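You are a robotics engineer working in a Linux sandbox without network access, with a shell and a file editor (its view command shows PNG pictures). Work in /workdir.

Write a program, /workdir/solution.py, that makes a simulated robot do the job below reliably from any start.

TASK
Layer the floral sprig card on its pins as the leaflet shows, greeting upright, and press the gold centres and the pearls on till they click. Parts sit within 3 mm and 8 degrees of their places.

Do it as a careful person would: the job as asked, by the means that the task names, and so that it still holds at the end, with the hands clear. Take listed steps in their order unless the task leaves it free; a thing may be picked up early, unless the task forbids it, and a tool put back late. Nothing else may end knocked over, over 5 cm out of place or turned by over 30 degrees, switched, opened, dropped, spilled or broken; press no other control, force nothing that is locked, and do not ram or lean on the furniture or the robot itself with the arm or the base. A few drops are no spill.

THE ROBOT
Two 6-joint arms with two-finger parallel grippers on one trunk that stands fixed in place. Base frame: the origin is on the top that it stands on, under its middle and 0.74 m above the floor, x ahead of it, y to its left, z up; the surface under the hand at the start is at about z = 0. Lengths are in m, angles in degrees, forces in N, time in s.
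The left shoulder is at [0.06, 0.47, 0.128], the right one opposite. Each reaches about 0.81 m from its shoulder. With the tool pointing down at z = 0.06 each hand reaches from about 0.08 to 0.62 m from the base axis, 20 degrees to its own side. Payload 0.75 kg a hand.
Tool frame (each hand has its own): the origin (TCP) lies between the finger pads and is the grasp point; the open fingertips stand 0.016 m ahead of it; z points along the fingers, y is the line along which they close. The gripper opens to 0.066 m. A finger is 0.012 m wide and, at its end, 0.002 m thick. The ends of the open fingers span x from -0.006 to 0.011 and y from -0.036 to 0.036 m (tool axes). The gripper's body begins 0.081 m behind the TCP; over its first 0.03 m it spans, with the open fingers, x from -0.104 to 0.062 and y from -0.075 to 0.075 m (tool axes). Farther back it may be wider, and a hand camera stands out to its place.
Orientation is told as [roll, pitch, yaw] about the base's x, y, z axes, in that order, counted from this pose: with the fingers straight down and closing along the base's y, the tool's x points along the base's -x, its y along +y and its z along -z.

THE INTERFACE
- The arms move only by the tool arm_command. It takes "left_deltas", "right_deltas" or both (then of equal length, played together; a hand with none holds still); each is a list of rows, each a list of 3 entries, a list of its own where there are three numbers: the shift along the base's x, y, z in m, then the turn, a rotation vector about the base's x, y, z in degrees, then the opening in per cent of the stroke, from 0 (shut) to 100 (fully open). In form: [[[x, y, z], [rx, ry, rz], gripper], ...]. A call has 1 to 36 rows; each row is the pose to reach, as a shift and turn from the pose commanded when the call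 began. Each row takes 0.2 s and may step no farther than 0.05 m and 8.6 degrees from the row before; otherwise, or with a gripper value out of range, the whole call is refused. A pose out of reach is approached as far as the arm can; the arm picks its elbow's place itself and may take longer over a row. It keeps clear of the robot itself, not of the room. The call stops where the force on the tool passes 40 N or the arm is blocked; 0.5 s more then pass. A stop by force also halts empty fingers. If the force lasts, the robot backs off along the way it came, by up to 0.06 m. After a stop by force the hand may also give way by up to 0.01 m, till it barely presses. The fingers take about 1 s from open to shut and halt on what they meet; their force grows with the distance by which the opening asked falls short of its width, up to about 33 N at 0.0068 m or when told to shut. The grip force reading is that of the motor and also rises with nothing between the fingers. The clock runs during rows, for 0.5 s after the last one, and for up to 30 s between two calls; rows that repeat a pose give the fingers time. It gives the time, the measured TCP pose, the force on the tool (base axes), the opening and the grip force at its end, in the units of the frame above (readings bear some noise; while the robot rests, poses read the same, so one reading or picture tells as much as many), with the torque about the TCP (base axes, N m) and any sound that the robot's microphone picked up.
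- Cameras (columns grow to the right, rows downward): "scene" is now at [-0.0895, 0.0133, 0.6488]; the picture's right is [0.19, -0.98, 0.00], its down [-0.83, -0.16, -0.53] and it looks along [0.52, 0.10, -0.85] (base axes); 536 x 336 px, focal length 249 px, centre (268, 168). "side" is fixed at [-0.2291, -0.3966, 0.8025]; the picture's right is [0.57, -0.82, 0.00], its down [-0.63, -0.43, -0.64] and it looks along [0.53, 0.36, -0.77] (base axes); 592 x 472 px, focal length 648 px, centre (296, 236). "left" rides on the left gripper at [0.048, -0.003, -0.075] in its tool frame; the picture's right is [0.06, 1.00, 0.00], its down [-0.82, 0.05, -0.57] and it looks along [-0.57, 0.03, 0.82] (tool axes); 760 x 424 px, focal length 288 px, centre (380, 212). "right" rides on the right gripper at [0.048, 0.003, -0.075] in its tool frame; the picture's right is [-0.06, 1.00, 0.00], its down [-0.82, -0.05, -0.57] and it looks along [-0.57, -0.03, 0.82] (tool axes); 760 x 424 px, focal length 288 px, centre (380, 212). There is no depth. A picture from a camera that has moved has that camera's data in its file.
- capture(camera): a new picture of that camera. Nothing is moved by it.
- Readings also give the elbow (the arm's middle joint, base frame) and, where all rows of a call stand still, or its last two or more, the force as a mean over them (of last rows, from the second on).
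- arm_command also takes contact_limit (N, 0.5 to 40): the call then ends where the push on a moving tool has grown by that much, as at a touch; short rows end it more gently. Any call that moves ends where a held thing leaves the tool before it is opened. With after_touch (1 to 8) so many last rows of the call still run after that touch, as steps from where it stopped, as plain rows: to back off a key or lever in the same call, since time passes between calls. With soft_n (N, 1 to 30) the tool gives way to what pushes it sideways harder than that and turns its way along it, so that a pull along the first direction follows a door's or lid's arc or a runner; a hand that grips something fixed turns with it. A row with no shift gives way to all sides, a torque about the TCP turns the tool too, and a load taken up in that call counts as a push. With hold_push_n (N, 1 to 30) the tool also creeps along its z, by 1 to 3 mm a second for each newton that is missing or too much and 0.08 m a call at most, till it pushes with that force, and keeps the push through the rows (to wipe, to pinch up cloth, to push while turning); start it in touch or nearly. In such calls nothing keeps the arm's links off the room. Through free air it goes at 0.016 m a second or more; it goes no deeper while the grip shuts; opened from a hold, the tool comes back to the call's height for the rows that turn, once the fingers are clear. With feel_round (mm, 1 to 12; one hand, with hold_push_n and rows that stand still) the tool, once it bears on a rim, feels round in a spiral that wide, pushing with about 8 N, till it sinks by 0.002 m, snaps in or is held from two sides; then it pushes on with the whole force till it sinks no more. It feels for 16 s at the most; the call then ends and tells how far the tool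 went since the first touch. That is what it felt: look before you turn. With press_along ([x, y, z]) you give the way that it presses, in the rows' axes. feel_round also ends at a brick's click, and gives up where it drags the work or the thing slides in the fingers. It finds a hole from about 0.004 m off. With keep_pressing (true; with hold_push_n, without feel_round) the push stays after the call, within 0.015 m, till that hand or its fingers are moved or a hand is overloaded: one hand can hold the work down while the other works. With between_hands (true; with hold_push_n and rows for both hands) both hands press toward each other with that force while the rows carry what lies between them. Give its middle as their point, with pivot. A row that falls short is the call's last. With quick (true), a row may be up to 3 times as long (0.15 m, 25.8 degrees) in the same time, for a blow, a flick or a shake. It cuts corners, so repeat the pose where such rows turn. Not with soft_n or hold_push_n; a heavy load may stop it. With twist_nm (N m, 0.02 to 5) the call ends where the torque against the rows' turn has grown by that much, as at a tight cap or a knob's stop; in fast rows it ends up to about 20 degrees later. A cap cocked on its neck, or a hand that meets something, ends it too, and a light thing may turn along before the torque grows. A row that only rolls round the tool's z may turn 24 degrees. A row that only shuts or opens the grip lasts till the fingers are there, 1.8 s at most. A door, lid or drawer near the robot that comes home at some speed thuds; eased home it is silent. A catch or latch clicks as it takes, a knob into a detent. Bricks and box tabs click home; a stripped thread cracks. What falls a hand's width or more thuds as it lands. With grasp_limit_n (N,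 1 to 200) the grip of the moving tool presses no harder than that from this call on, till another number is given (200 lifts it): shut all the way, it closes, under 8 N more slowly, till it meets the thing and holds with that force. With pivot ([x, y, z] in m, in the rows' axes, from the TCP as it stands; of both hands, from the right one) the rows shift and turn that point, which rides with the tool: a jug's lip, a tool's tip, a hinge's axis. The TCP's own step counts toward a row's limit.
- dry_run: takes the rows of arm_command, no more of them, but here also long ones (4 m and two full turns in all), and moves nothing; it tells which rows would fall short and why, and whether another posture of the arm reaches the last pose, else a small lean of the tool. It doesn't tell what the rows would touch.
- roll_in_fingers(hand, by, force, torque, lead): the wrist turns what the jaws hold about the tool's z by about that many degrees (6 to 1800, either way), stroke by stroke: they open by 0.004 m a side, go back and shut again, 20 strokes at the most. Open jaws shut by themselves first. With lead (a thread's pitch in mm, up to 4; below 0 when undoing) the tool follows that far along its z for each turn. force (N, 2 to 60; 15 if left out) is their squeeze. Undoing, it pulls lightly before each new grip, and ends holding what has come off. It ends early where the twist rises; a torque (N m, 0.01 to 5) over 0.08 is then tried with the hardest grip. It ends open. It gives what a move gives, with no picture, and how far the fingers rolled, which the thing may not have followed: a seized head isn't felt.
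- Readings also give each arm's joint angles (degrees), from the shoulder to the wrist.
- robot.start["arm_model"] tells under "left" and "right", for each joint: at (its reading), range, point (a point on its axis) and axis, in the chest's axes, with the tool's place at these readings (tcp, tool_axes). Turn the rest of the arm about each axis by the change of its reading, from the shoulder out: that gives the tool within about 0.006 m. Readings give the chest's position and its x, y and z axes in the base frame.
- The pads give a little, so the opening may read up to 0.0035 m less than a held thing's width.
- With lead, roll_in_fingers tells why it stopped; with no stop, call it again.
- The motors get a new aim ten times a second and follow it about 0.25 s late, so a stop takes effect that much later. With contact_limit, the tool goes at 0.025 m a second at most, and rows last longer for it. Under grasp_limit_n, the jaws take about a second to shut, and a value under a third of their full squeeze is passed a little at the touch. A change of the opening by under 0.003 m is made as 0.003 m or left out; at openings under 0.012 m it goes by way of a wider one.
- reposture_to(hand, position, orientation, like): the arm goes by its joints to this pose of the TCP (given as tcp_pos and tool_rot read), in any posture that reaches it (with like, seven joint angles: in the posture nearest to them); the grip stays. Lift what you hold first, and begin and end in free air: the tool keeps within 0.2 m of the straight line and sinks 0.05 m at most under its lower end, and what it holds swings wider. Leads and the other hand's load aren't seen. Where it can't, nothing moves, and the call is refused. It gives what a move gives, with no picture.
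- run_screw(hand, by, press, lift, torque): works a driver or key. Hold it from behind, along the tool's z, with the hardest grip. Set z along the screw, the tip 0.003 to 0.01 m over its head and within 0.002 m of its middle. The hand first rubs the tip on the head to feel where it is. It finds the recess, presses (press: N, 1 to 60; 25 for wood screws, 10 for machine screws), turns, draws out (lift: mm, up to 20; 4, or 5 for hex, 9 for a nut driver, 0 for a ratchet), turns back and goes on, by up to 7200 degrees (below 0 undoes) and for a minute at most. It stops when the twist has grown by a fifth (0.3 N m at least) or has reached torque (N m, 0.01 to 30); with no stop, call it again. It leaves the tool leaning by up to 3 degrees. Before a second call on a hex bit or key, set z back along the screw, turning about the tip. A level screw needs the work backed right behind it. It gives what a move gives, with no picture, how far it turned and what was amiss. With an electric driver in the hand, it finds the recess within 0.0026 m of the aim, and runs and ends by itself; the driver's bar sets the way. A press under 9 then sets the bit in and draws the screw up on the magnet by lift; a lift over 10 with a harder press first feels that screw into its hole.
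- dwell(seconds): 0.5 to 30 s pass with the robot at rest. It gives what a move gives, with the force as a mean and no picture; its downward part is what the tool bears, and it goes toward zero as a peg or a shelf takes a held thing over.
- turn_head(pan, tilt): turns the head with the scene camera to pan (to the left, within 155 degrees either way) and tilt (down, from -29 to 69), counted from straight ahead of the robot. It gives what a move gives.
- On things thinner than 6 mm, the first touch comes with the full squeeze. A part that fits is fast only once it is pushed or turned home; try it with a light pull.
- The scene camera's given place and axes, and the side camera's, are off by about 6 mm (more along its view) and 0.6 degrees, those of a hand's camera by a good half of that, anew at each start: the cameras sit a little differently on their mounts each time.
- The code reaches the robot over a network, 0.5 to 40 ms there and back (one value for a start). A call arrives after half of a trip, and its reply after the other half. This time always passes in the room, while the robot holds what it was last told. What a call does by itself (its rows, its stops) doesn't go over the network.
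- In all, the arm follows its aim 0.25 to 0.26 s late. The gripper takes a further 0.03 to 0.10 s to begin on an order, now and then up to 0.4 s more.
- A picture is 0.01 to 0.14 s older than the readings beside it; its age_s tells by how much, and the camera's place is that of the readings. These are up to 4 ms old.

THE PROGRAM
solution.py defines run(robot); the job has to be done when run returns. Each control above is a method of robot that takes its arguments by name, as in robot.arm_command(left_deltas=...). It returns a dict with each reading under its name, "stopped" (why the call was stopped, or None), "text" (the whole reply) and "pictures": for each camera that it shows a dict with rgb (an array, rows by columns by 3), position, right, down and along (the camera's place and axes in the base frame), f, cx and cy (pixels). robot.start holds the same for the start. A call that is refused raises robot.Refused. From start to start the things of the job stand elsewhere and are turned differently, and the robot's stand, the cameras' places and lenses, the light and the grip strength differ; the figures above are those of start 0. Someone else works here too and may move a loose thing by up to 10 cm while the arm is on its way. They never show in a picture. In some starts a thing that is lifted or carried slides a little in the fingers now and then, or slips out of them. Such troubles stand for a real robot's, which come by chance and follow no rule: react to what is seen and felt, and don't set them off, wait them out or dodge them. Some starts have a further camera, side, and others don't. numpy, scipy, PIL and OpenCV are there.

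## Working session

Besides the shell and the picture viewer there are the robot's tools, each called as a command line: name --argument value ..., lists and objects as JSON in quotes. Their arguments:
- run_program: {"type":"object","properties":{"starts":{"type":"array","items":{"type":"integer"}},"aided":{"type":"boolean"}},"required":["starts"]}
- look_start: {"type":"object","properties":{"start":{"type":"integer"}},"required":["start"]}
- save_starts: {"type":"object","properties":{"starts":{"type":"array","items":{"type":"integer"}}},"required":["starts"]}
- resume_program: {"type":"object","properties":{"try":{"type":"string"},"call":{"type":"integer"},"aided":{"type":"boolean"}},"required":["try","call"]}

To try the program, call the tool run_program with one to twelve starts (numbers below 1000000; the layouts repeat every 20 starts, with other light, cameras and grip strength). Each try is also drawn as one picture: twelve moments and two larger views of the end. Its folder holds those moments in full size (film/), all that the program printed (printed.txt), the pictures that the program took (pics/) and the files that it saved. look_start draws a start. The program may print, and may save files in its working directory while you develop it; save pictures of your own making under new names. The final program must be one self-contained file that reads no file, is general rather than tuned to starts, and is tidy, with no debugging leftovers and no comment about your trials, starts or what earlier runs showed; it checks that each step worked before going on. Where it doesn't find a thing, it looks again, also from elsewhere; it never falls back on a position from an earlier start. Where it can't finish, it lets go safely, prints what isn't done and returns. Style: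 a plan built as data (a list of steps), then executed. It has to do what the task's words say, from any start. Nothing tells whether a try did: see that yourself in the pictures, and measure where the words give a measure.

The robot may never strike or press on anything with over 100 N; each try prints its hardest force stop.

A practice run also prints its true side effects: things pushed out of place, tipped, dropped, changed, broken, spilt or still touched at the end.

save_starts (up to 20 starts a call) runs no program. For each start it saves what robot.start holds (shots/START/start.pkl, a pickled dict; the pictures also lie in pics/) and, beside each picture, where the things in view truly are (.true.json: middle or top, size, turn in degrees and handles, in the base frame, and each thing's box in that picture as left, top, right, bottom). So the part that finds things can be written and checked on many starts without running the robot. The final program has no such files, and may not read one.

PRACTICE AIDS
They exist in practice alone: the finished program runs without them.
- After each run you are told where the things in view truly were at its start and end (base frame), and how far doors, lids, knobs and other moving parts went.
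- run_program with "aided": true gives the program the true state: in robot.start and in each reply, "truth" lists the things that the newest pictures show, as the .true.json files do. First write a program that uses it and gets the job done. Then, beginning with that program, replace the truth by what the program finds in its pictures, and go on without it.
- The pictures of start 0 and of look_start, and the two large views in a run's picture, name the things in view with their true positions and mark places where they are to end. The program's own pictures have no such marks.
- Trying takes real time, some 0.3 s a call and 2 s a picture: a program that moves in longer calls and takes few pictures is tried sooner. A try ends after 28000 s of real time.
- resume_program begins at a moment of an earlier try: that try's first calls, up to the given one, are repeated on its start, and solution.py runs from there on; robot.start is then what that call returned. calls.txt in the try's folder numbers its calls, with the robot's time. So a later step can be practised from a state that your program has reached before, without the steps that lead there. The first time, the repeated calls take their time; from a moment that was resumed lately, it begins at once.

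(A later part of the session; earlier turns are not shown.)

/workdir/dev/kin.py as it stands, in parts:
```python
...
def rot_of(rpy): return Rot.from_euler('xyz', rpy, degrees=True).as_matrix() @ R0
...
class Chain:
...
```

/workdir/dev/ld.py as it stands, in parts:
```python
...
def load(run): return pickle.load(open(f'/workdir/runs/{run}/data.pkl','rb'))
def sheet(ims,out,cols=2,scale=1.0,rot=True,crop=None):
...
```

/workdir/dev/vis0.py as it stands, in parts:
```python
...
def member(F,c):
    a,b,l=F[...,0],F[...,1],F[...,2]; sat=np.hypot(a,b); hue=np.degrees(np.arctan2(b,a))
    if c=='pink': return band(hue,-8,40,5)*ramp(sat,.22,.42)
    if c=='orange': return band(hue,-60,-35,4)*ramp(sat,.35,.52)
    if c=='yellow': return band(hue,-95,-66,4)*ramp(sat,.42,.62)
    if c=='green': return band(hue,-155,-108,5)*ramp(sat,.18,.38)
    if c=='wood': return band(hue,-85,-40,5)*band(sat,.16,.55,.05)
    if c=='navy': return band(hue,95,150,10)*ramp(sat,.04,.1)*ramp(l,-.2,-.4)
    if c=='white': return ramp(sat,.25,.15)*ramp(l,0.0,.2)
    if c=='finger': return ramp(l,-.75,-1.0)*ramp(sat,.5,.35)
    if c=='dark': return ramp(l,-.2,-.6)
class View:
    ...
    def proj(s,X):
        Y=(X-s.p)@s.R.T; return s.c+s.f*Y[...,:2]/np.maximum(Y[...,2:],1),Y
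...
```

View /workdir/start0/pics/000_side.png

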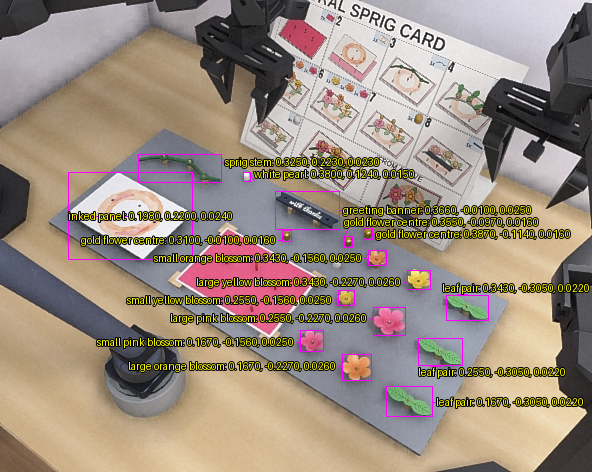

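View /workdir/start0/pics/000_scene.png

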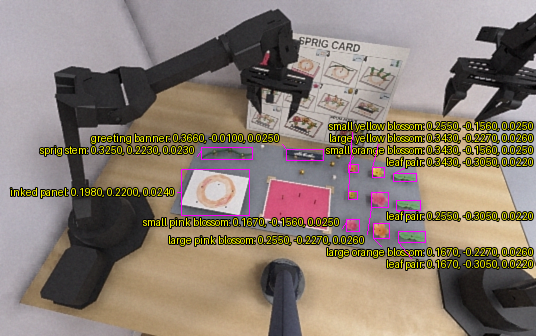

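```bash
cd /workdir/dev; ls ../v; cat ba.py; python3 -c "
from ld import *
L,P=load('004_start0')
for i,p in enumerate(P): print(i,p['cam'],p['tag'],p['st'][p['cam']+'_tcp_pos'] if p['cam'] in('left','right') else '',p['st'][p['cam']+'_tool_rot'] if p['cam'] in('left','right') else '')
sheet([P[i]['rgb'] for i in (16,17,18,19)],'a',2)
"
```

```text
a.png
above.png
b.png
c.png
d.png
scenes0.png
scenes1.png
side0.png
from ld import *; from vis0 import *
import sys,os
np.set_printoptions(precision=2,suppress=True,linewidth=200)
G=dict(cx=205,cy=-10,cz=14,chx=61,chy=86, mx0=115,mx1=400,my0=-345,my1=320, px=198,py=220,pz=25,phx=57,phy=82,hr=2.5,
  h0u=-42,h0v=5,h1u=2,h1v=21,h2u=46,h2v=8,h3u=-40,h3v=-41,h4u=40,h4v=-41, lz=23.5,lhub=7,lL=33, bx=366,by=-10,bz=28,bhx=9,bhy=54,bn=4,f=0,k1=0,pcx=0,pcy=0)
LS=np.array([7,9,12,15,18,21,24,27,30]); 
for i,w in enumerate([5,6.5,8.5,9.5,9.5,9,7.5,5.5,3]): G[f'lw{i}']=w
for i,x in enumerate((167,255,343)): G[f'l{i}x']=x; G[f'l{i}y']=-305
BL=dict(LP=(255,-227,23,31,'pink'),LO=(167,-227,20,31,'orange'),LY=(343,-227,17.5,31,'yellow'),SP=(167,-156,16.5,30,'pink'),SO=(343,-156,14.5,30,'orange'),SY=(255,-156,12.5,30,'yellow'))
TH=np.radians([0,6,12,18,24,29,33])
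for k,(x,y,R,z,c) in BL.items():
    G[k+'x']=x;G[k+'y']=y;G[k+'z']=z;G[k+'k']=.4
    for i,r in enumerate([1,.993,.975,.94,.89,.83,.76]): G[f'{k}r{i}']=R*r
G.update(sx=335,sy=220,sz=24,sr=6.5,sw=2.5,s0u=-72,s0v=-24,s1u=-58,s1v=-7,s2u=72,s2v=16)
FIX={'phx','phy','pz','px','py','f','k1','pcx','pcy'}
def rect(x,y,z,hx,hy,n): return poly(np.array([[x-hx,y-hy,z],[x+hx,y-hy,z],[x+hx,y+hy,z],[x-hx,y+hy,z]],float),n)
def uv(x,y,z,P): P=np.array(P,float); return np.c_[x+P[:,1],y-P[:,0],z+(P[:,2] if P.shape[1]>2 else 0*P[:,0])]
def circ(r,n): a=np.arange(n)*2*np.pi/n; return np.c_[np.cos(a),np.sin(a)]*r/np.cos(np.pi/n)
def model(g):
    M={}
    M['card']=(*rect(g['cx'],g['cy'],g['cz'],g['chx'],g['chy'],40),0,'pink',1)
    M['mat']=(*rect((g['mx0']+g['mx1'])/2,(g['my0']+g['my1'])/2,9,(g['mx1']-g['mx0'])/2,(g['my1']-g['my0'])/2,50),9,'wood',-1)
    M['panel']=(*rect(g['px'],g['py'],g['pz'],g['phx'],g['phy'],40),2,'white',1)
    for i in range(5): M[f'hole{i}']=(*poly(uv(g['px'],g['py'],g['pz'],circ(g['hr'],12)+[g[f'h{i}u'],g[f'h{i}v']]),1),0,'dark',1)
    half=[(-g['lhub']*np.sin(a),g['lhub']*np.cos(a)) for a in np.radians([-0,-15,-30])]+[(s,g[f'lw{i}']) for i,s in enumerate(LS)]+[(g['lL'],0)]
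    h=np.array(half); O=np.vstack([h[::-1],h[1:]*[-1,1],(h*[-1,-1])[::-1][1:],(h*[1,-1])[1:-1]])
    for i in range(3): M[f'leaf{i}']=(*poly(uv(g[f'l{i}x'],g[f'l{i}y'],g['lz'],O),2),2.4,'green',1)
    for k,b in BL.items():
        r=np.array([g[f'{k}r{i}'] for i in range(7)]); r=np.r_[r[:0:-1],r]; t=np.r_[-TH[:0:-1],TH]; X=[];T=[]
        for j in range(5):
            a=t+j*2*np.pi/5; Pp=uv(g[k+'x'],g[k+'y'],g[k+'z'],np.c_[r*np.cos(a),r*np.sin(a),-g[k+'k']*(r[6]-r*np.cos(t))]); x,tt=poly(Pp,1); X.append(x[:-1]);T.append(tt[:-1])
        M[k]=(np.vstack(X),np.vstack(T),0,b[4],1)
    hx,hy=g['bhx'],g['bhy']
    M['banner']=(*poly(uv(g['bx'],g['by'],g['bz'],[(-hy,-hx),(hy,-hx),(hy-g['bn'],0),(hy,hx),(-hy,hx),(-hy+g['bn'],0)]),16),5,'navy',1)
    C=[(g['s0u'],g['s0v']),(g['s1u'],g['s1v'])]+[(g[f'h{i}u'],g[f'h{i}v']) for i in range(3)]+[(g['s2u'],g['s2v'])]; C=np.array(C,float); X=[];T=[]
    for j,(a,b) in enumerate(zip(C,C[1:])):
        t=(b-a)/np.linalg.norm(b-a); n=np.array([-t[1],t[0]])*g['sw']; a2=a+t*(8 if j>1 else 1); b2=b-t*(8 if 0<j<4 else 1)
        x,tt=poly(uv(g['sx'],g['sy'],g['sz'],[a2-n,b2-n,b2+n,a2+n]),8); m=np.r_[0:8,16:24]; X.append(x[m]);T.append(tt[m])
    for c in C[2:5]:
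        x,tt=poly(uv(g['sx'],g['sy'],g['sz'],circ(g['sr'],20)+c),1); m=np.r_[3:7,13:17]; X.append(x[m]);T.append(tt[m])
    for c,a in((C[0],225),(C[-1],15)):
        a=np.radians(a+np.array([-45,-15,15,45])); x,tt=poly(uv(g['sx'],g['sy'],g['sz'],c+g['sw']*1.035*np.c_[np.cos(a),np.sin(a)]),1); X.append(x[:-1]);T.append(tt[:-1])
    M['stem']=(np.vstack(X),np.vstack(T),3,'green',1)
    return M
def measure(v,M,reach,only=None):
    out={}
    for k,(X,T,th,cls,sg) in M.items():
        if only and not k.startswith(only): continue
        X,px,nr,Y,vis,near=silhouette(v,X,T,th)
        if k=='panel': vis&=~near
        if k.startswith('hole'): vis&=(Y[:,2]<170)&(reach<8)
        vis&=Y[:,2]<330
        i=np.where(vis)[0]
        if len(i)==0: continue
        d,ok=find_edges(v,px[i],nr[i]*sg,cls,reach); i=i[ok]
        if len(i): out[k]=(i,near[i],nr[i],px[i]+(d[ok]*sg)[:,None]*nr[i])
    return out
def resid(v,M,ms,g=None):
    r=[];Ys=[];N=[]
    for k,(i,near,nr,q) in ms.items():
        px,Y=v.proj(M[k][0][i]-near[:,None]*[0,0,M[k][2]])
        if g: e=(px-v.c); px=px+e*(g['f']/288+g['k1']*.01*(e**2).sum(1,keepdims=True)/288**2)+[g['pcx'],g['pcy']]
        r.append(((q-px)*nr).sum(1)); Ys.append(Y);N.append(nr)
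    return np.concatenate(r),np.vstack(Ys),np.vstack(N)
def fitcam(v,M,sched):
    for reach,sc in sched:
        ms=measure(v,M,reach)
        for _ in range(3):
            r,Y,nr=resid(v,M,ms); J=camjac(v,Y,nr); w=1/(1+(r/sc)**2)/sc**2
            step(v,np.linalg.solve(J.T@(J*w[:,None])+np.diag([.3]*3+[3000]*3),J.T@(w*r)))
    return r
def draw(v,M):
    im=v.img.astype(np.uint8).copy()
    for k,(X,T,th,cls,sg) in M.items():
        X,px,nr,Y,vis,near=silhouette(v,X,T,th)
        for p in px[vis]: cv2.circle(im,tuple(np.round(p*16).astype(int)),14,(0,255,255),-1,cv2.LINE_AA,4)
    return im
if __name__=='__main__':
    P=load('005_start0')[1]; P4=load('004_start0')[1]; PP=P[48:49]+P[57:]+P4[5:22]
    ref={'right':np.array([-.03,.08,5.1]),'left':np.array([-.02,.06,4.95])}
    V=[View(p,ref[p['cam']]) for p in PP]; M=model(G)
    for v in V:
        r=fitcam(v,M,[(40,15),(30,10),(20,6),(12,4),(8,2)]); print(len(r),round(np.median(abs(r)),2),end=' | ')
    def ba(free,sched):
      for reach,sc in sched:
        M=model(G); Ms=[model({**G,k:G[k]+.01}) for k in free]; n=len(free); H=np.eye(n)*.02; b=np.zeros(n); keep=[]; allr=[]
        for v in V:
            fitcam(v,M,[(reach,sc)]) if not G['f'] else 0
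            ms=measure(v,M,reach); r,Y,nr=resid(v,M,ms,G); Jc=camjac(v,Y,nr); w=1/(1+(r/sc)**2)
            Jg=np.array([(r-resid(v,m,ms,{**G,k:G[k]+.01})[0])/.01 for m,k in zip(Ms,free)]).T
            A=np.linalg.inv(Jc.T@(Jc*w[:,None])+np.diag([.01]*3+[100]*3)); B=Jc.T@(Jg*w[:,None]); c=Jc.T@(w*r)
            H+=Jg.T@(Jg*w[:,None])-B.T@A@B; b+=Jg.T@(w*r)-B.T@A@c; keep.append((A,B,c)); allr.append(r)
        x=np.linalg.solve(H,b)
        for k,d in zip(free,x): G[k]+=d
        for v,(A,B,c) in zip(V,keep): step(v,A@(c-B@x))
        print(reach,sc,np.median(abs(np.concatenate(allr))),flush=True)
    free=[k for k in G if k not in FIX]
    ba(free,[(14,6),(14,4),(10,3),(7,2),(6,1),(4,.7),(3,.5),(3,.4)])
    print({k:round(float(x),2) for k,x in G.items()})
    pickle.dump((G,[(v.R,v.p) for v in V]),open('ba.pkl','wb'))
    M=model(G); sheet([draw(V[i],M) for i in (3,12,28,35)],'a',2)
    print([round(float(np.median(abs(resid(v,M,measure(v,M,5))[0]))),2) for v in V])
    ba(free+['f','k1','pcx','pcy'],[(3,.4)]*3); print({k:round(float(G[k]),2) for k in ('f','k1','pcx','pcy','cz','lz','chx','chy','LPz')})
0 right leaflet [0.3266, -0.1244, 0.1585] [-0.5, -30.0, 0.4]
1 right leaflet [0.382, -0.1206, 0.0722] [0.1, -35.1, 0.3]
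2 right leaflet [0.3889, -0.1206, 0.0804] [-0.2, -44.8, 0.5]
3 right leaflet [0.3828, -0.0052, 0.0671] [-0.7, -35.3, 0.7]
4 right leaflet [0.4409, -0.1412, 0.18] [-1.3, -39.7, 1.1]
5 right top [0.3599, -0.1606, 0.0603] [-0.2, 9.7, -0.2]
6 right top [0.3606, -0.2287, 0.0569] [-0.5, 10.7, -0.3]
7 right top [0.3614, -0.3045, 0.0587] [-0.2, 10.8, -0.3]
8 right top [0.2759, -0.3062, 0.0641] [-0.3, 10.3, 0.0]
9 right top [0.2721, -0.2314, 0.0631] [-0.1, 9.8, 0.0]
10 right top [0.2722, -0.1627, 0.0614] [-0.3, 9.7, 0.0]
11 right top [0.1867, -0.1585, 0.0585] [-0.9, 9.9, 0.0]
12 right top [0.1854, -0.2267, 0.0609] [-0.5, 10.0, -0.3]
13 right card [0.222, -0.016, 0.0956] [-0.5, 9.1, -0.1]
14 right card [0.2398, -0.0128, 0.0609] [-0.1, 9.0, -0.1]
15 right card [0.186, -0.0134, 0.0456] [-1.5, 0.2, 0.1]
16 right card [0.1979, -0.0626, 0.0537] [0.1, -29.0, 70.1]
17 right card [0.1986, -0.0821, 0.0465] [0.8, -49.2, 69.6]
18 right card [0.1979, -0.1205, 0.0593] [0.9, -49.7, 69.7]
19 left panel [0.3352, 0.2255, 0.1237] [-0.5, 14.7, 0.1]
20 left panel [0.3553, 0.2258, 0.0688] [0.0, 20.2, 0.4]
21 left panel [0.2513, 0.2213, 0.1016] [0.2, 20.2, 0.0]
22 left panel [0.202, 0.2951, 0.1031] [-6.5, -12.1, -71.8]
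23 left panel [0.204, 0.2964, 0.0527] [-10.2, -31.3, -68.2]
24 left banner [0.3743, -0.0108, 0.0454] [-1.1, 7.9, 11.0]
25 left banner [0.3124, -0.0104, 0.0364] [-6.8, -26.5, 10.7]
```

View /workdir/v/a.png

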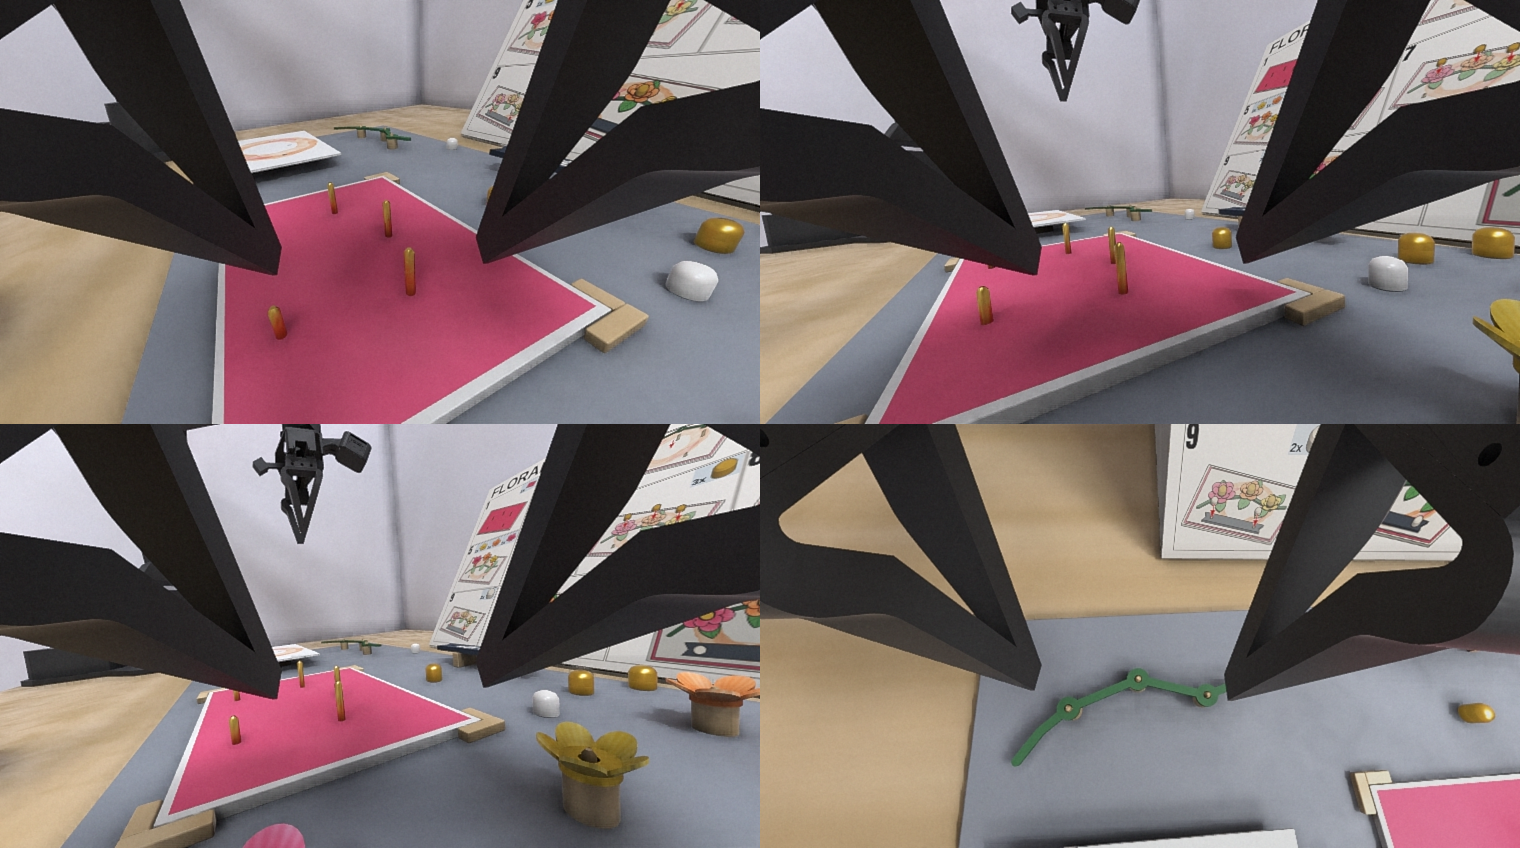

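```bash
cd /workdir/dev; cat > pins.py <<'E'
from ld import *; from vis0 import *
G,out=pickle.load(open('ba2.pkl','rb')); print({k:round(float(x),2) for k,x in G.items()})
L,P=load('004_start0'); ims=[]
for i in (16,17,18):
    v=View(P[i],np.array([-.03,.08,5.1])); v.R,v.p=out['004',i][:2]; print(out['004',i][4:])
    for h in range(5):
        c=np.array([G['cx']+G[f'h{h}v'],G['cy']-G[f'h{h}u'],0]); d=c-v.p; d[2]=0; d/=np.linalg.norm(d); e=np.cross(d,[0,0,1])
        s,z=np.meshgrid(np.arange(-6,6,.05),np.arange(36,12,-.05)); X=c+s[...,None]*e+z[...,None]*[0,0,1]
        q=v.proj(X)[0].astype(np.float32); im=cv2.remap(P[i]['rgb'],q[...,0],q[...,1],cv2.INTER_CUBIC)
        for zz in range(14,36,2): cv2.line(im,(0,(36-zz)*20),(20,(36-zz)*20),(255,255,255)); cv2.putText(im,str(zz),(22,(36-zz)*20+4),0,.4,(255,255,255))
        for ss in (-2,0,2): cv2.line(im,(120+ss*20,0),(120+ss*20,480),(0,255,255)) if ss else 0
        ims.append(im)
sheet(ims[:10],'a',5,rot=False)
E
python3 pins.py
```

```text
{'cx': 208.0, 'cy': -10.0, 'cz': 14.28, 'chx': 60.4, 'chy': 85.35, 'mx0': 118.44, 'mx1': 397.44, 'my0': -349.46, 'my1': 329.28, 'px': 197.99, 'py': 220.0, 'pz': 25.0, 'phx': 57.26, 'phy': 82.29, 'hr': 2.43, 'h0u': -42.9, 'h0v': 4.93, 'h1u': 2.13, 'h1v': 20.98, 'h2u': 46.12, 'h2v': 7.99, 'h3u': -40.98, 'h3v': -42.03, 'h4u': 41.24, 'h4v': -42.06, 'lz': 24.45, 'lhub': 6.91, 'lL': 32.43, 'bx': 366.0, 'by': -9.99, 'bz': 27.95, 'bhx': 9.03, 'bhy': 55.85, 'bn': 4.68, 'f': 0.0, 'k1': 0.0, 'pcx': 0.0, 'pcy': 0.0, 'lw0': 5.27, 'lw1': 7.04, 'lw2': 8.37, 'lw3': 9.22, 'lw4': 9.32, 'lw5': 8.62, 'lw6': 7.27, 'lw7': 5.4, 'lw8': 2.88, 'l0x': 167.0, 'l0y': -305.11, 'l1x': 255.0, 'l1y': -305.0, 'l2x': 343.0, 'l2y': -305.02, 'LPx': 255.0, 'LPy': -225.93, 'LPz': 30.77, 'LPk': 0.25, 'LPr0': 23.29, 'LPr1':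 22.83, 'LPr2': 22.55, 'LPr3': 21.42, 'LPr4': 20.24, 'LPr5': 18.4, 'LPr6': 16.51, 'LOx': 167.0, 'LOy': -225.86, 'LOz': 30.79, 'LOk': 0.33, 'LOr0': 20.19, 'LOr1': 19.88, 'LOr2': 19.58, 'LOr3': 18.62, 'LOr4': 17.59, 'LOr5': 16.02, 'LOr6': 14.4, 'LYx': 343.0, 'LYy': -225.93, 'LYz': 30.66, 'LYk': 0.4, 'LYr0': 17.74, 'LYr1': 17.43, 'LYr2': 17.2, 'LYr3': 16.34, 'LYr4': 15.48, 'LYr5': 14.06, 'LYr6': 12.68, 'SPx': 167.0, 'SPy': -154.89, 'SPz': 29.89, 'SPk': 0.37, 'SPr0': 16.77, 'SPr1': 16.54, 'SPr2': 16.23, 'SPr3': 15.52, 'SPr4': 14.55, 'SPr5': 13.38, 'SPr6': 11.9, 'SOx': 343.0, 'SOy': -154.9, 'SOz': 29.79, 'SOk': 0.54, 'SOr0': 14.54, 'SOr1': 14.4, 'SOr2': 14.11, 'SOr3': 13.48, 'SOr4': 12.76, 'SOr5': 11.68, 'SOr6': 10.35, 'SYx': 255.0, 'SYy': -154.89, 'SYz': 29.81, 'SYk': 0.68, 'SYr0': 12.75, 'SYr1': 12.56, 'SYr2': 12.35, 'SYr3': 11.8, 'SYr4': 11.13, 'SYr5': 10.23, 'SYr6': 9.26, 'sx': 324.05, 'sy': 222.04, 'sz': 24.2, 'sr': 7.14, 'sw': 2.68, 's0u': -72.78, 's0v': -23.92, 's1u': -59.77, 's1v': -8.01, 's2u': 71.81, 's2v': 15.83}
(157, np.float64(0.16326465159427583))
(200, np.float64(0.1598036581570628))
(281, np.float64(0.24596836191323915))
```

View /workdir/v/a.png

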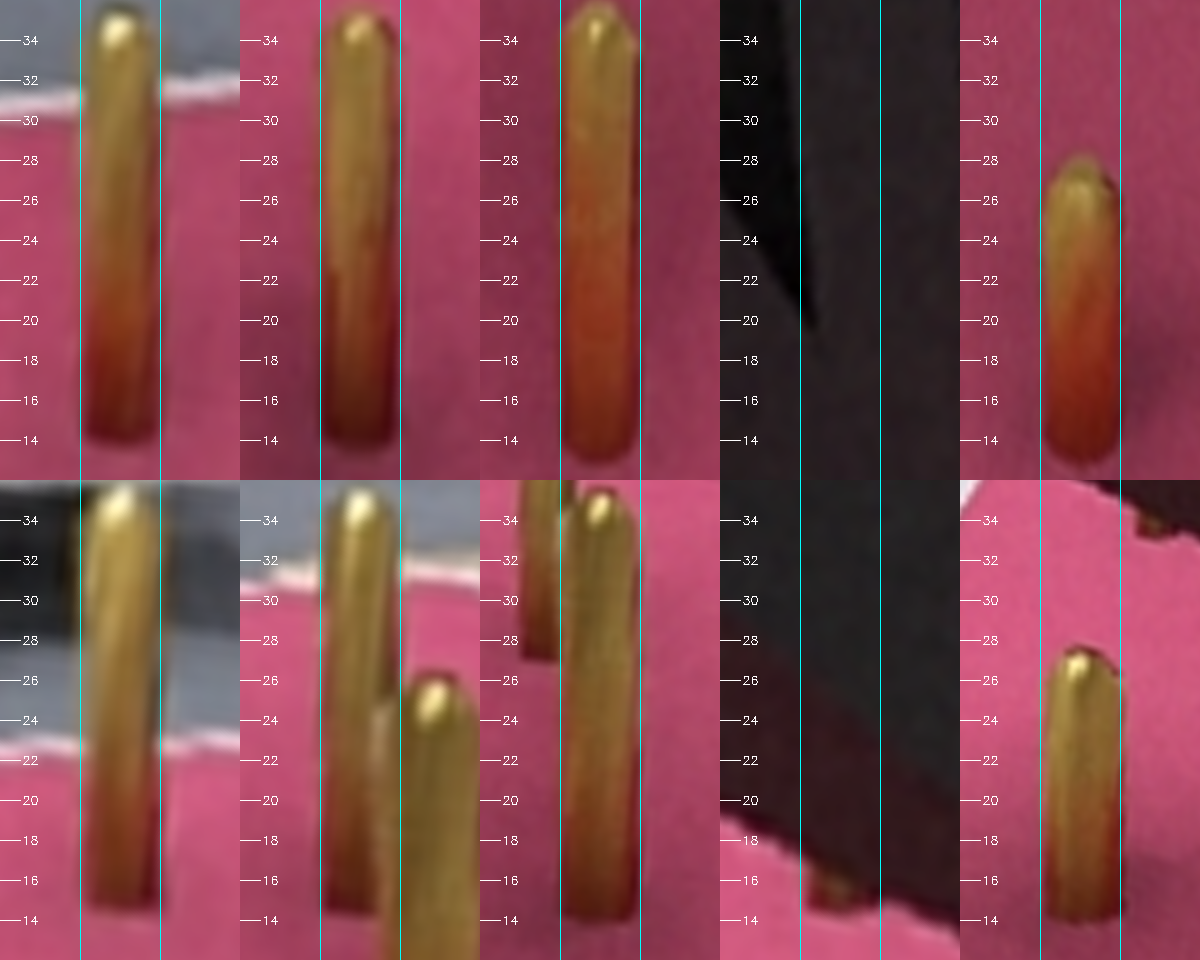

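```bash
cd /workdir/dev; cat > an5.py <<'E'
from ld import *; from kin import *
np.set_printoptions(precision=2,suppress=True,linewidth=200)
st=pickle.load(open('../shots/0/start.pkl','rb')); C=Chain(st,'right'); print(C.pt,C.ax,C.p0,st['arm_model']['right']['range'])
L,P=load('005_start0'); q=C.q0; prev=None
for i,(h,p,R,g,s) in enumerate(L[:130]):
    if h!='right': continue
    qm=C.ik(np.array(s['right_tcp_pos']),rot_of(s['right_tool_rot']),np.radians(np.array(s['right_joint angles'])[C.J])); qc=C.ik(p,R,qm)
    if prev is not None and i<75: print(i,round(s['clock'],1),'dc',np.degrees(qc-prev[0]),'dq',np.degrees(qm-prev[1]),'c-q',np.degrees(qc-qm))
    prev=(qc,qm)
print(L[3][4]['text'])
E
python3 an5.py
```

```text
[[ 0.06 -0.47  0.08]
 [ 0.06 -0.47  0.13]
 [ 0.1  -0.45  0.43]
 [ 0.28 -0.36  0.45]
 [ 0.37 -0.32  0.47]
 [ 0.37 -0.32  0.36]] [[ 0.    0.    1.  ]
 [-0.45  0.89  0.  ]
 [-0.45  0.89  0.  ]
 [ 0.89  0.44  0.12]
 [-0.45  0.89  0.  ]
 [-0.01 -0.01 -1.  ]] [ 0.36 -0.32  0.27] [[-175.0, 175.0], [-104.0, 70.0], [0.0, 0.0], [2.0, 178.0], [-175.0, 175.0], [-105.0, 126.0], [-175.0, 175.0]]
2 6.2 dc [-0.    1.96  6.47  0.11 -8.4  -0.71] dq [-0.05  1.95  5.39  0.14 -7.74 -0.39] c-q [-0.33  0.63 -0.45  0.7  -0.01 -0.4 ]
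3 6.9 dc [-0.11  0.07 -0.12 -0.    0.06 -0.1 ] dq [-0.02  0.16  0.05 -0.04 -0.11 -0.13] c-q [-0.42  0.54 -0.62  0.74  0.16 -0.38]
4 7.6 dc [-0.11  0.07 -0.12 -0.    0.06 -0.1 ] dq [-0.05 -0.    0.05  0.   -0.05  0.04] c-q [-0.47  0.62 -0.78  0.73  0.26 -0.53]
5 8.3 dc [-0.11  0.07 -0.12 -0.    0.06 -0.1 ] dq [-0.15  0.04  0.03 -0.04  0.03 -0.14] c-q [-0.44  0.64 -0.93  0.76  0.28 -0.49]
6 9.0 dc [-0.11  0.07 -0.12 -0.    0.06 -0.1 ] dq [-0.08  0.21 -0.04  0.06 -0.03 -0.1 ] c-q [-0.47  0.51 -1.01  0.7   0.37 -0.49]
7 9.8 dc [-0.11  0.07 -0.12 -0.    0.06 -0.1 ] dq [-0.1   0.01 -0.05 -0.    0.05 -0.09] c-q [-0.48  0.57 -1.08  0.7   0.37 -0.5 ]
8 10.5 dc [-0.11  0.07 -0.12 -0.    0.06 -0.1 ] dq [-0.19  0.05  0.12 -0.04 -0.06 -0.09] c-q [-0.4   0.6  -1.31  0.73  0.5  -0.51]
9 11.2 dc [-0.11  0.07 -0.12 -0.    0.06 -0.1 ] dq [-0.04  0.07 -0.06  0.09  0.03 -0.17] c-q [-0.47  0.6  -1.38  0.64  0.52 -0.45]
10 11.9 dc [-0.11  0.07 -0.12 -0.    0.06 -0.1 ] dq [-0.19  0.25 -0.48 -0.01  0.24 -0.07] c-q [-0.38  0.42 -1.02  0.64  0.35 -0.48]
11 12.6 dc [-0.11  0.07 -0.12 -0.    0.06 -0.1 ] dq [-0.03  0.03 -0.11 -0.01  0.09 -0.12] c-q [-0.46  0.46 -1.03  0.64  0.32 -0.46]
12 13.3 dc [-0.11  0.07 -0.12 -0.    0.06 -0.1 ] dq [-0.22  0.2  -0.28 -0.01  0.09 -0.12] c-q [-0.35  0.34 -0.88  0.64  0.29 -0.45]
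13 14.1 dc [-0.11  0.07 -0.13 -0.    0.06 -0.1 ] dq [-0.01  0.01 -0.01 -0.    0.01 -0.01] c-q [-0.45  0.4  -0.99  0.64  0.34 -0.54]
14 14.8 dc [-0.11  0.07 -0.13 -0.    0.06 -0.1 ] dq [-0.22 -0.06  0.08  0.03 -0.1  -0.23] c-q [-0.33  0.54 -1.2   0.61  0.5  -0.41]
15 15.5 dc [ 0.11 -0.07  0.13  0.   -0.06  0.1 ] dq [ 0.    0.07 -0.09 -0.    0.01  0.  ] c-q [-0.22  0.39 -0.99  0.61  0.43 -0.31]
16 16.2 dc [ 0.11 -0.07  0.13  0.   -0.06  0.1 ] dq [ 0.01  0.05 -0.07 -0.04  0.11  0.02] c-q [-0.13  0.27 -0.8   0.65  0.26 -0.23]
17 16.9 dc [ 0.11 -0.07  0.12  0.   -0.06  0.1 ] dq [ 0.05 -0.    0.03  0.   -0.03  0.05] c-q [-0.06  0.2  -0.7   0.66  0.23 -0.17]
18 17.6 dc [ 0.11 -0.07  0.12  0.   -0.06  0.1 ] dq [ 0.18 -0.01  0.03  0.01 -0.04  0.18] c-q [-0.14  0.13 -0.61  0.65  0.21 -0.25]
19 18.4 dc [ 0.11 -0.07  0.12  0.   -0.06  0.1 ] dq [ 0.01 -0.02  0.05  0.   -0.03  0.  ] c-q [-0.04  0.08 -0.54  0.66  0.19 -0.15]
20 19.1 dc [ 0.11 -0.07  0.12  0.   -0.06  0.1 ] dq [ 0.05  0.02  0.23  0.03 -0.03  0.02] c-q [ 0.03 -0.01 -0.65  0.64  0.16 -0.07]
21 19.8 dc [ 0.11 -0.07  0.12  0.   -0.06  0.1 ] dq [ 0.22  0.02  0.13 -0.03 -0.07  0.21] c-q [-0.08 -0.1  -0.66  0.67  0.17 -0.18]
22 20.5 dc [ 0.11 -0.07  0.12  0.   -0.06  0.1 ] dq [ 0.06 -0.01  0.04  0.   -0.03  0.06] c-q [-0.03 -0.16 -0.57  0.67  0.14 -0.13]
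23 21.2 dc [ 0.11 -0.07  0.12  0.   -0.06  0.1 ] dq [ 0.21 -0.02  0.17 -0.03 -0.07  0.11] c-q [-0.14 -0.22 -0.62  0.7   0.15 -0.13]
24 21.9 dc [ 0.11 -0.07  0.12  0.   -0.06  0.1 ] dq [ 0.07 -0.03  0.05  0.04 -0.12  0.06] c-q [-0.1  -0.26 -0.56  0.67  0.21 -0.09]
25 22.6 dc [ 0.11 -0.07  0.12  0.   -0.06  0.1 ] dq [ 0.19 -0.01  0.14 -0.03 -0.05  0.19] c-q [-0.18 -0.31 -0.58  0.7   0.2  -0.17]
26 23.4 dc [ 0.11 -0.07  0.12  0.   -0.06  0.1 ] dq [ 0.11  0.08 -0.03 -0.03  0.04  0.11] c-q [-0.18 -0.46 -0.43  0.73  0.1  -0.18]
27 24.1 dc [ 0.11 -0.07  0.12  0.   -0.06  0.1 ] dq [ 0.06 -0.06  0.1   0.   -0.05  0.06] c-q [-0.13 -0.47 -0.42  0.73  0.09 -0.13]
28 24.8 dc [ 0.11 -0.07  0.12  0.   -0.06  0.1 ] dq [ 0.08 -0.04  0.17  0.01 -0.14  0.07] c-q [-0.1  -0.49 -0.47  0.73  0.17 -0.1 ]
29 25.5 dc [ 0.11 -0.07  0.11  0.   -0.06  0.11] dq [ 0.04  0.04 -0.01  0.07  0.08  0.12] c-q [-0.03 -0.61 -0.35  0.67  0.04 -0.11]
30 26.2 dc [ 0.11 -0.07  0.11  0.   -0.06  0.11] dq [ 0.06 -0.1   0.25  0.01 -0.15  0.05] c-q [ 0.02 -0.57 -0.49  0.67  0.13 -0.05]
31 26.9 dc [ 0.11 -0.07  0.11  0.   -0.05  0.11] dq [ 0.17  0.03  0.09 -0.03 -0.04  0.17] c-q [-0.04 -0.67 -0.46  0.7   0.11 -0.12]
32 27.6 dc [ 0.11 -0.07  0.11  0.   -0.05  0.11] dq [ 0.14 -0.01 -0.02  0.01  0.02  0.14] c-q [-0.07 -0.73 -0.32  0.7   0.04 -0.15]
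33 28.4 dc [ 0.11 -0.07  0.11  0.   -0.05  0.11] dq [ 0.09  0.01  0.17 -0.03 -0.09  0.08] c-q [-0.05 -0.8  -0.38  0.73  0.07 -0.13]
34 29.1 dc [ 0.11 -0.07  0.11  0.   -0.05  0.11] dq [ 0.02  0.01  0.08  0.06  0.04 -0.01] c-q [ 0.05 -0.88 -0.35  0.67 -0.03 -0.01]
35 29.8 dc [ 0.11 -0.07  0.11  0.   -0.05  0.11] dq [ 0.07 -0.1   0.34  0.01 -0.26  0.15] c-q [ 0.09 -0.84 -0.58  0.66  0.18 -0.05]
36 30.5 dc [ 0.11 -0.06  0.11  0.   -0.05  0.11] dq [ 0.18  0.03 -0.03  0.01 -0.01  0.18] c-q [ 0.03 -0.94 -0.45  0.66  0.14 -0.12]
37 31.2 dc [ 0.11 -0.06  0.11  0.   -0.05  0.11] dq [ 0.23 -0.02  0.08 -0.03  0.03  0.13] c-q [-0.09 -0.98 -0.41  0.69  0.05 -0.15]
38 31.9 dc [ 0.11 -0.06  0.11  0.   -0.05  0.11] dq [ 0.06 -0.04  0.31 -0.03 -0.18  0.05] c-q [-0.04 -1.01 -0.61  0.72  0.18 -0.09]
39 32.7 dc [-0.11  0.06 -0.11 -0.    0.05 -0.11] dq [ 0.   -0.01 -0.01 -0.    0.02  0.  ] c-q [-0.16 -0.94 -0.71  0.72  0.22 -0.2 ]
40 33.4 dc [-0.11  0.06 -0.11 -0.    0.05 -0.11] dq [ 0.   -0.01 -0.01 -0.    0.02  0.  ] c-q [-0.27 -0.87 -0.81  0.71  0.25 -0.31]
41 34.1 dc [-0.11  0.06 -0.11 -0.    0.05 -0.11] dq [-0.01 -0.08  0.09  0.03 -0.11 -0.02] c-q [-0.37 -0.72 -1.    0.67  0.41 -0.39]
42 34.8 dc [-0.11  0.07 -0.11 -0.    0.05 -0.11] dq [-0.03 -0.01  0.   -0.    0.01 -0.02] c-q [-0.45 -0.65 -1.11  0.67  0.45 -0.47]
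43 35.5 dc [-0.11  0.07 -0.11 -0.    0.05 -0.11] dq [-0.13  0.   -0.09 -0.    0.08 -0.03] c-q [-0.43 -0.58 -1.14  0.67  0.42 -0.56]
44 36.2 dc [-0.11  0.07 -0.11 -0.    0.05 -0.11] dq [-0.1  -0.04  0.07  0.03 -0.11 -0.1 ] c-q [-0.45 -0.48 -1.32  0.63  0.59 -0.56]
45 37.0 dc [-0.11  0.07 -0.11 -0.    0.05 -0.11] dq [-0.1   0.01 -0.12 -0.01  0.11 -0.09] c-q [-0.45 -0.42 -1.31  0.64  0.53 -0.57]
46 37.7 dc [-0.11  0.07 -0.11 -0.    0.05 -0.11] dq [-0.05  0.02 -0.09 -0.07 -0.06 -0.03] c-q [-0.52 -0.38 -1.34  0.7   0.64 -0.65]
47 38.4 dc [-0.11  0.07 -0.11 -0.    0.06 -0.11] dq [-0.11  0.02 -0.32  0.02  0.22 -0.2 ] c-q [-0.51 -0.33 -1.13  0.67  0.48 -0.56]
48 39.1 dc [-0.11  0.07 -0.11 -0.    0.06 -0.11] dq [-0.26 -0.05 -0.09  0.02  0.07 -0.26] c-q [-0.36 -0.21 -1.16  0.65  0.47 -0.41]
49 39.8 dc [-0.11  0.07 -0.12 -0.    0.06 -0.1 ] dq [-0.1  -0.03  0.02 -0.01  0.02 -0.1 ] c-q [-0.37 -0.11 -1.29  0.65  0.5  -0.41]
50 40.5 dc [-0.11  0.07 -0.12 -0.    0.06 -0.1 ] dq [-0.04  0.08 -0.43  0.03  0.26 -0.02] c-q [-0.44 -0.12 -0.98  0.62  0.3  -0.49]
51 41.3 dc [ 0.04  0.19 -0.32 -0.    0.13  0.05] dq [-0.02 -0.02 -0.05  0.03 -0.02 -0.03] c-q [-0.37  0.09 -1.25  0.58  0.45 -0.41]
52 42.0 dc [ 0.04  0.19 -0.32 -0.    0.13  0.05] dq [ 0.01  0.04 -0.24 -0.06  0.06  0.04] c-q [-0.34  0.24 -1.33  0.64  0.51 -0.4 ]
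53 42.7 dc [ 0.04  0.19 -0.32 -0.    0.13  0.05] dq [ 0.03 -0.05 -0.29 -0.03  0.13 -0.04] c-q [-0.33  0.48 -1.37  0.67  0.51 -0.32]
54 43.4 dc [ 0.04  0.19 -0.33 -0.    0.13  0.05] dq [-0.06  0.2  -0.58  0.06  0.2  -0.04] c-q [-0.24  0.47 -1.11  0.61  0.45 -0.22]
55 44.1 dc [ 0.04  0.19 -0.33 -0.    0.13  0.05] dq [ 0.    0.02 -0.03 -0.    0.01  0.  ] c-q [-0.2   0.65 -1.4   0.61  0.57 -0.18]
56 44.8 dc [ 0.04  0.19 -0.33 -0.    0.13  0.05] dq [-0.01  0.29 -0.39 -0.    0.1  -0.  ] c-q [-0.15  0.55 -1.34  0.61  0.59 -0.13]
57 45.6 dc [ 0.04  0.19 -0.33 -0.    0.13  0.05] dq [-0.    0.05 -0.07 -0.    0.02 -0.  ] c-q [-0.11  0.69 -1.6   0.61  0.71 -0.07]
58 46.3 dc [ 0.04  0.19 -0.33 -0.    0.13  0.05] dq [ 0.01  0.24 -0.38 -0.    0.14  0.02] c-q [-0.08  0.65 -1.55  0.61  0.7  -0.05]
59 47.0 dc [ 0.04  0.2  -0.33 -0.    0.13  0.05] dq [ 0.02  0.23 -0.53 -0.    0.29  0.14] c-q [-0.06  0.62 -1.36  0.61  0.55 -0.13]
60 47.7 dc [ 0.04  0.2  -0.34 -0.    0.14  0.05] dq [ 0.01  0.18 -0.26 -0.    0.09  0.02] c-q [-0.03  0.64 -1.43  0.61  0.6  -0.1 ]
61 48.4 dc [ 0.04  0.2  -0.34 -0.    0.14  0.05] dq [ 0.09  0.2  -0.36  0.    0.15  0.1 ] c-q [-0.08  0.63 -1.41  0.61  0.58 -0.15]
62 49.1 dc [ 0.04  0.2  -0.34 -0.    0.14  0.05] dq [ 0.02  0.25 -0.38 -0.04  0.23  0.04] c-q [-0.07  0.58 -1.36  0.64  0.49 -0.14]
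63 49.9 dc [-0.04 -0.2   0.34  0.   -0.14 -0.05] dq [ 0.02 -0.01  0.02  0.   -0.01  0.02] c-q [-0.13  0.4  -1.05  0.64  0.36 -0.21]
64 50.6 dc [-0.04 -0.2   0.34  0.   -0.14 -0.05] dq [0. 0. 0. 0. 0. 0.] c-q [-0.17  0.2  -0.71  0.64  0.23 -0.26]
65 51.3 dc [-0.04 -0.2   0.34  0.   -0.14 -0.05] dq [ 0.01 -0.01  0.01  0.   -0.01  0.01] c-q [-0.22  0.01 -0.39  0.64  0.1  -0.32]
66 52.0 dc [-0.04 -0.2   0.33  0.   -0.13 -0.05] dq [-0.03  0.02  0.23  0.03 -0.02 -0.05] c-q [-0.23 -0.2  -0.28  0.62 -0.01 -0.32]
67 52.7 dc [-0.04 -0.19  0.33  0.   -0.13 -0.05] dq [-0.   -0.01  0.38  0.03 -0.15 -0.04] c-q [-0.26 -0.39 -0.33  0.59  0.   -0.33]
68 53.4 dc [-0.04 -0.19  0.33  0.   -0.13 -0.05] dq [ 0.04 -0.05  0.43 -0.06 -0.2   0.13] c-q [-0.35 -0.53 -0.43  0.65  0.06 -0.51]
69 54.1 dc [-0.04 -0.19  0.33  0.   -0.13 -0.05] dq [-0.02  0.08  0.19  0.03 -0.04 -0.05] c-q [-0.37 -0.8  -0.29  0.62 -0.02 -0.52]
70 54.9 dc [-0.04 -0.19  0.33  0.   -0.13 -0.05] dq [-0.02 -0.08  0.37 -0.04 -0.19 -0.13] c-q [-0.39 -0.92 -0.34  0.66  0.04 -0.44]
71 55.6 dc [-0.04 -0.19  0.33  0.   -0.13 -0.05] dq [-0.   -0.03  0.34  0.06 -0.18 -0.04] c-q [-0.42 -1.07 -0.35  0.6   0.09 -0.44]
72 56.3 dc [-0.04 -0.19  0.32  0.   -0.13 -0.05] dq [-0.06 -0.2   0.32 -0.   -0.12 -0.07] c-q [-0.4  -1.06 -0.35  0.6   0.08 -0.42]
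73 57.0 dc [-0.04 -0.19  0.32  0.   -0.13 -0.05] dq [-0.09 -0.18  0.38 -0.   -0.2  -0.1 ] c-q [-0.35 -1.08 -0.41  0.6   0.15 -0.37]
74 57.7 dc [-0.04 -0.19  0.32  0.   -0.13 -0.05] dq [ 0.01 -0.25  0.43 -0.03 -0.09  0.  ] c-q [-0.4  -1.02 -0.52  0.64  0.11 -0.42]
clock: 6.9
left_tcp_pos: [0.2992, 0.2995, 0.2233]
left_tool_rot: [0.0, 0.2, 0.1]
left_contact_force: [7.2, -4.9, 3.1]
left_wrist_torque: [0.17, 0.07, 0.01]
left_width: 0.0661
left_finger_force: 0.1
left_joint angles: [35.4, -12.3, 0.0, 104.3, 0.2, 88.1, 35.4]
left_elbow: [0.0558, 0.4731, 0.4341]
right_tcp_pos: [0.2093, -0.0117, 0.0863]
right_tool_rot: [-0.2, 4.3, 0.2]
right_contact_force: [-0.4, -1.5, 3.2]
right_wrist_torque: [-0.2, -0.03, 0.02]
right_width: 0.0661
right_finger_force: 0.1
right_joint angles: [70.3, 28.9, 0.0, 75.8, 4.1, 77.0, 69.1]
right_elbow: [0.1272, -0.284, 0.362]
right joints allow a turn about the tool's z of: [100.0, -240.0]
chest position: [-0.0002, 0.0, 0.1282]
chest axes: [[1.0, 0.0, 0.0], [0.0, 1.0, 0.0], [0.0, 0.0, 1.0]]
head pan, tilt: [10.7, 58.1]
```

```bash
cd /workdir/dev; sed -i "s/    if c=='finger': return ramp(l,-.75,-1.0)\*ramp(sat,.5,.35)/    if c=='finger': return ramp(l,-.55,-.8)*ramp(sat,.75,.6)/" vis0.py; python3 - <<'E'
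from ld import *
P=load('005_start0')[1]
sheet([P[i]['rgb'] for i in (50,52,53,55)],'a',2)
sheet([P[i]['rgb'] for i in (56,52,54,55)],'b',2,scale=2.5,crop=(230,130,530,300))
E
```

```text
(no output)
```

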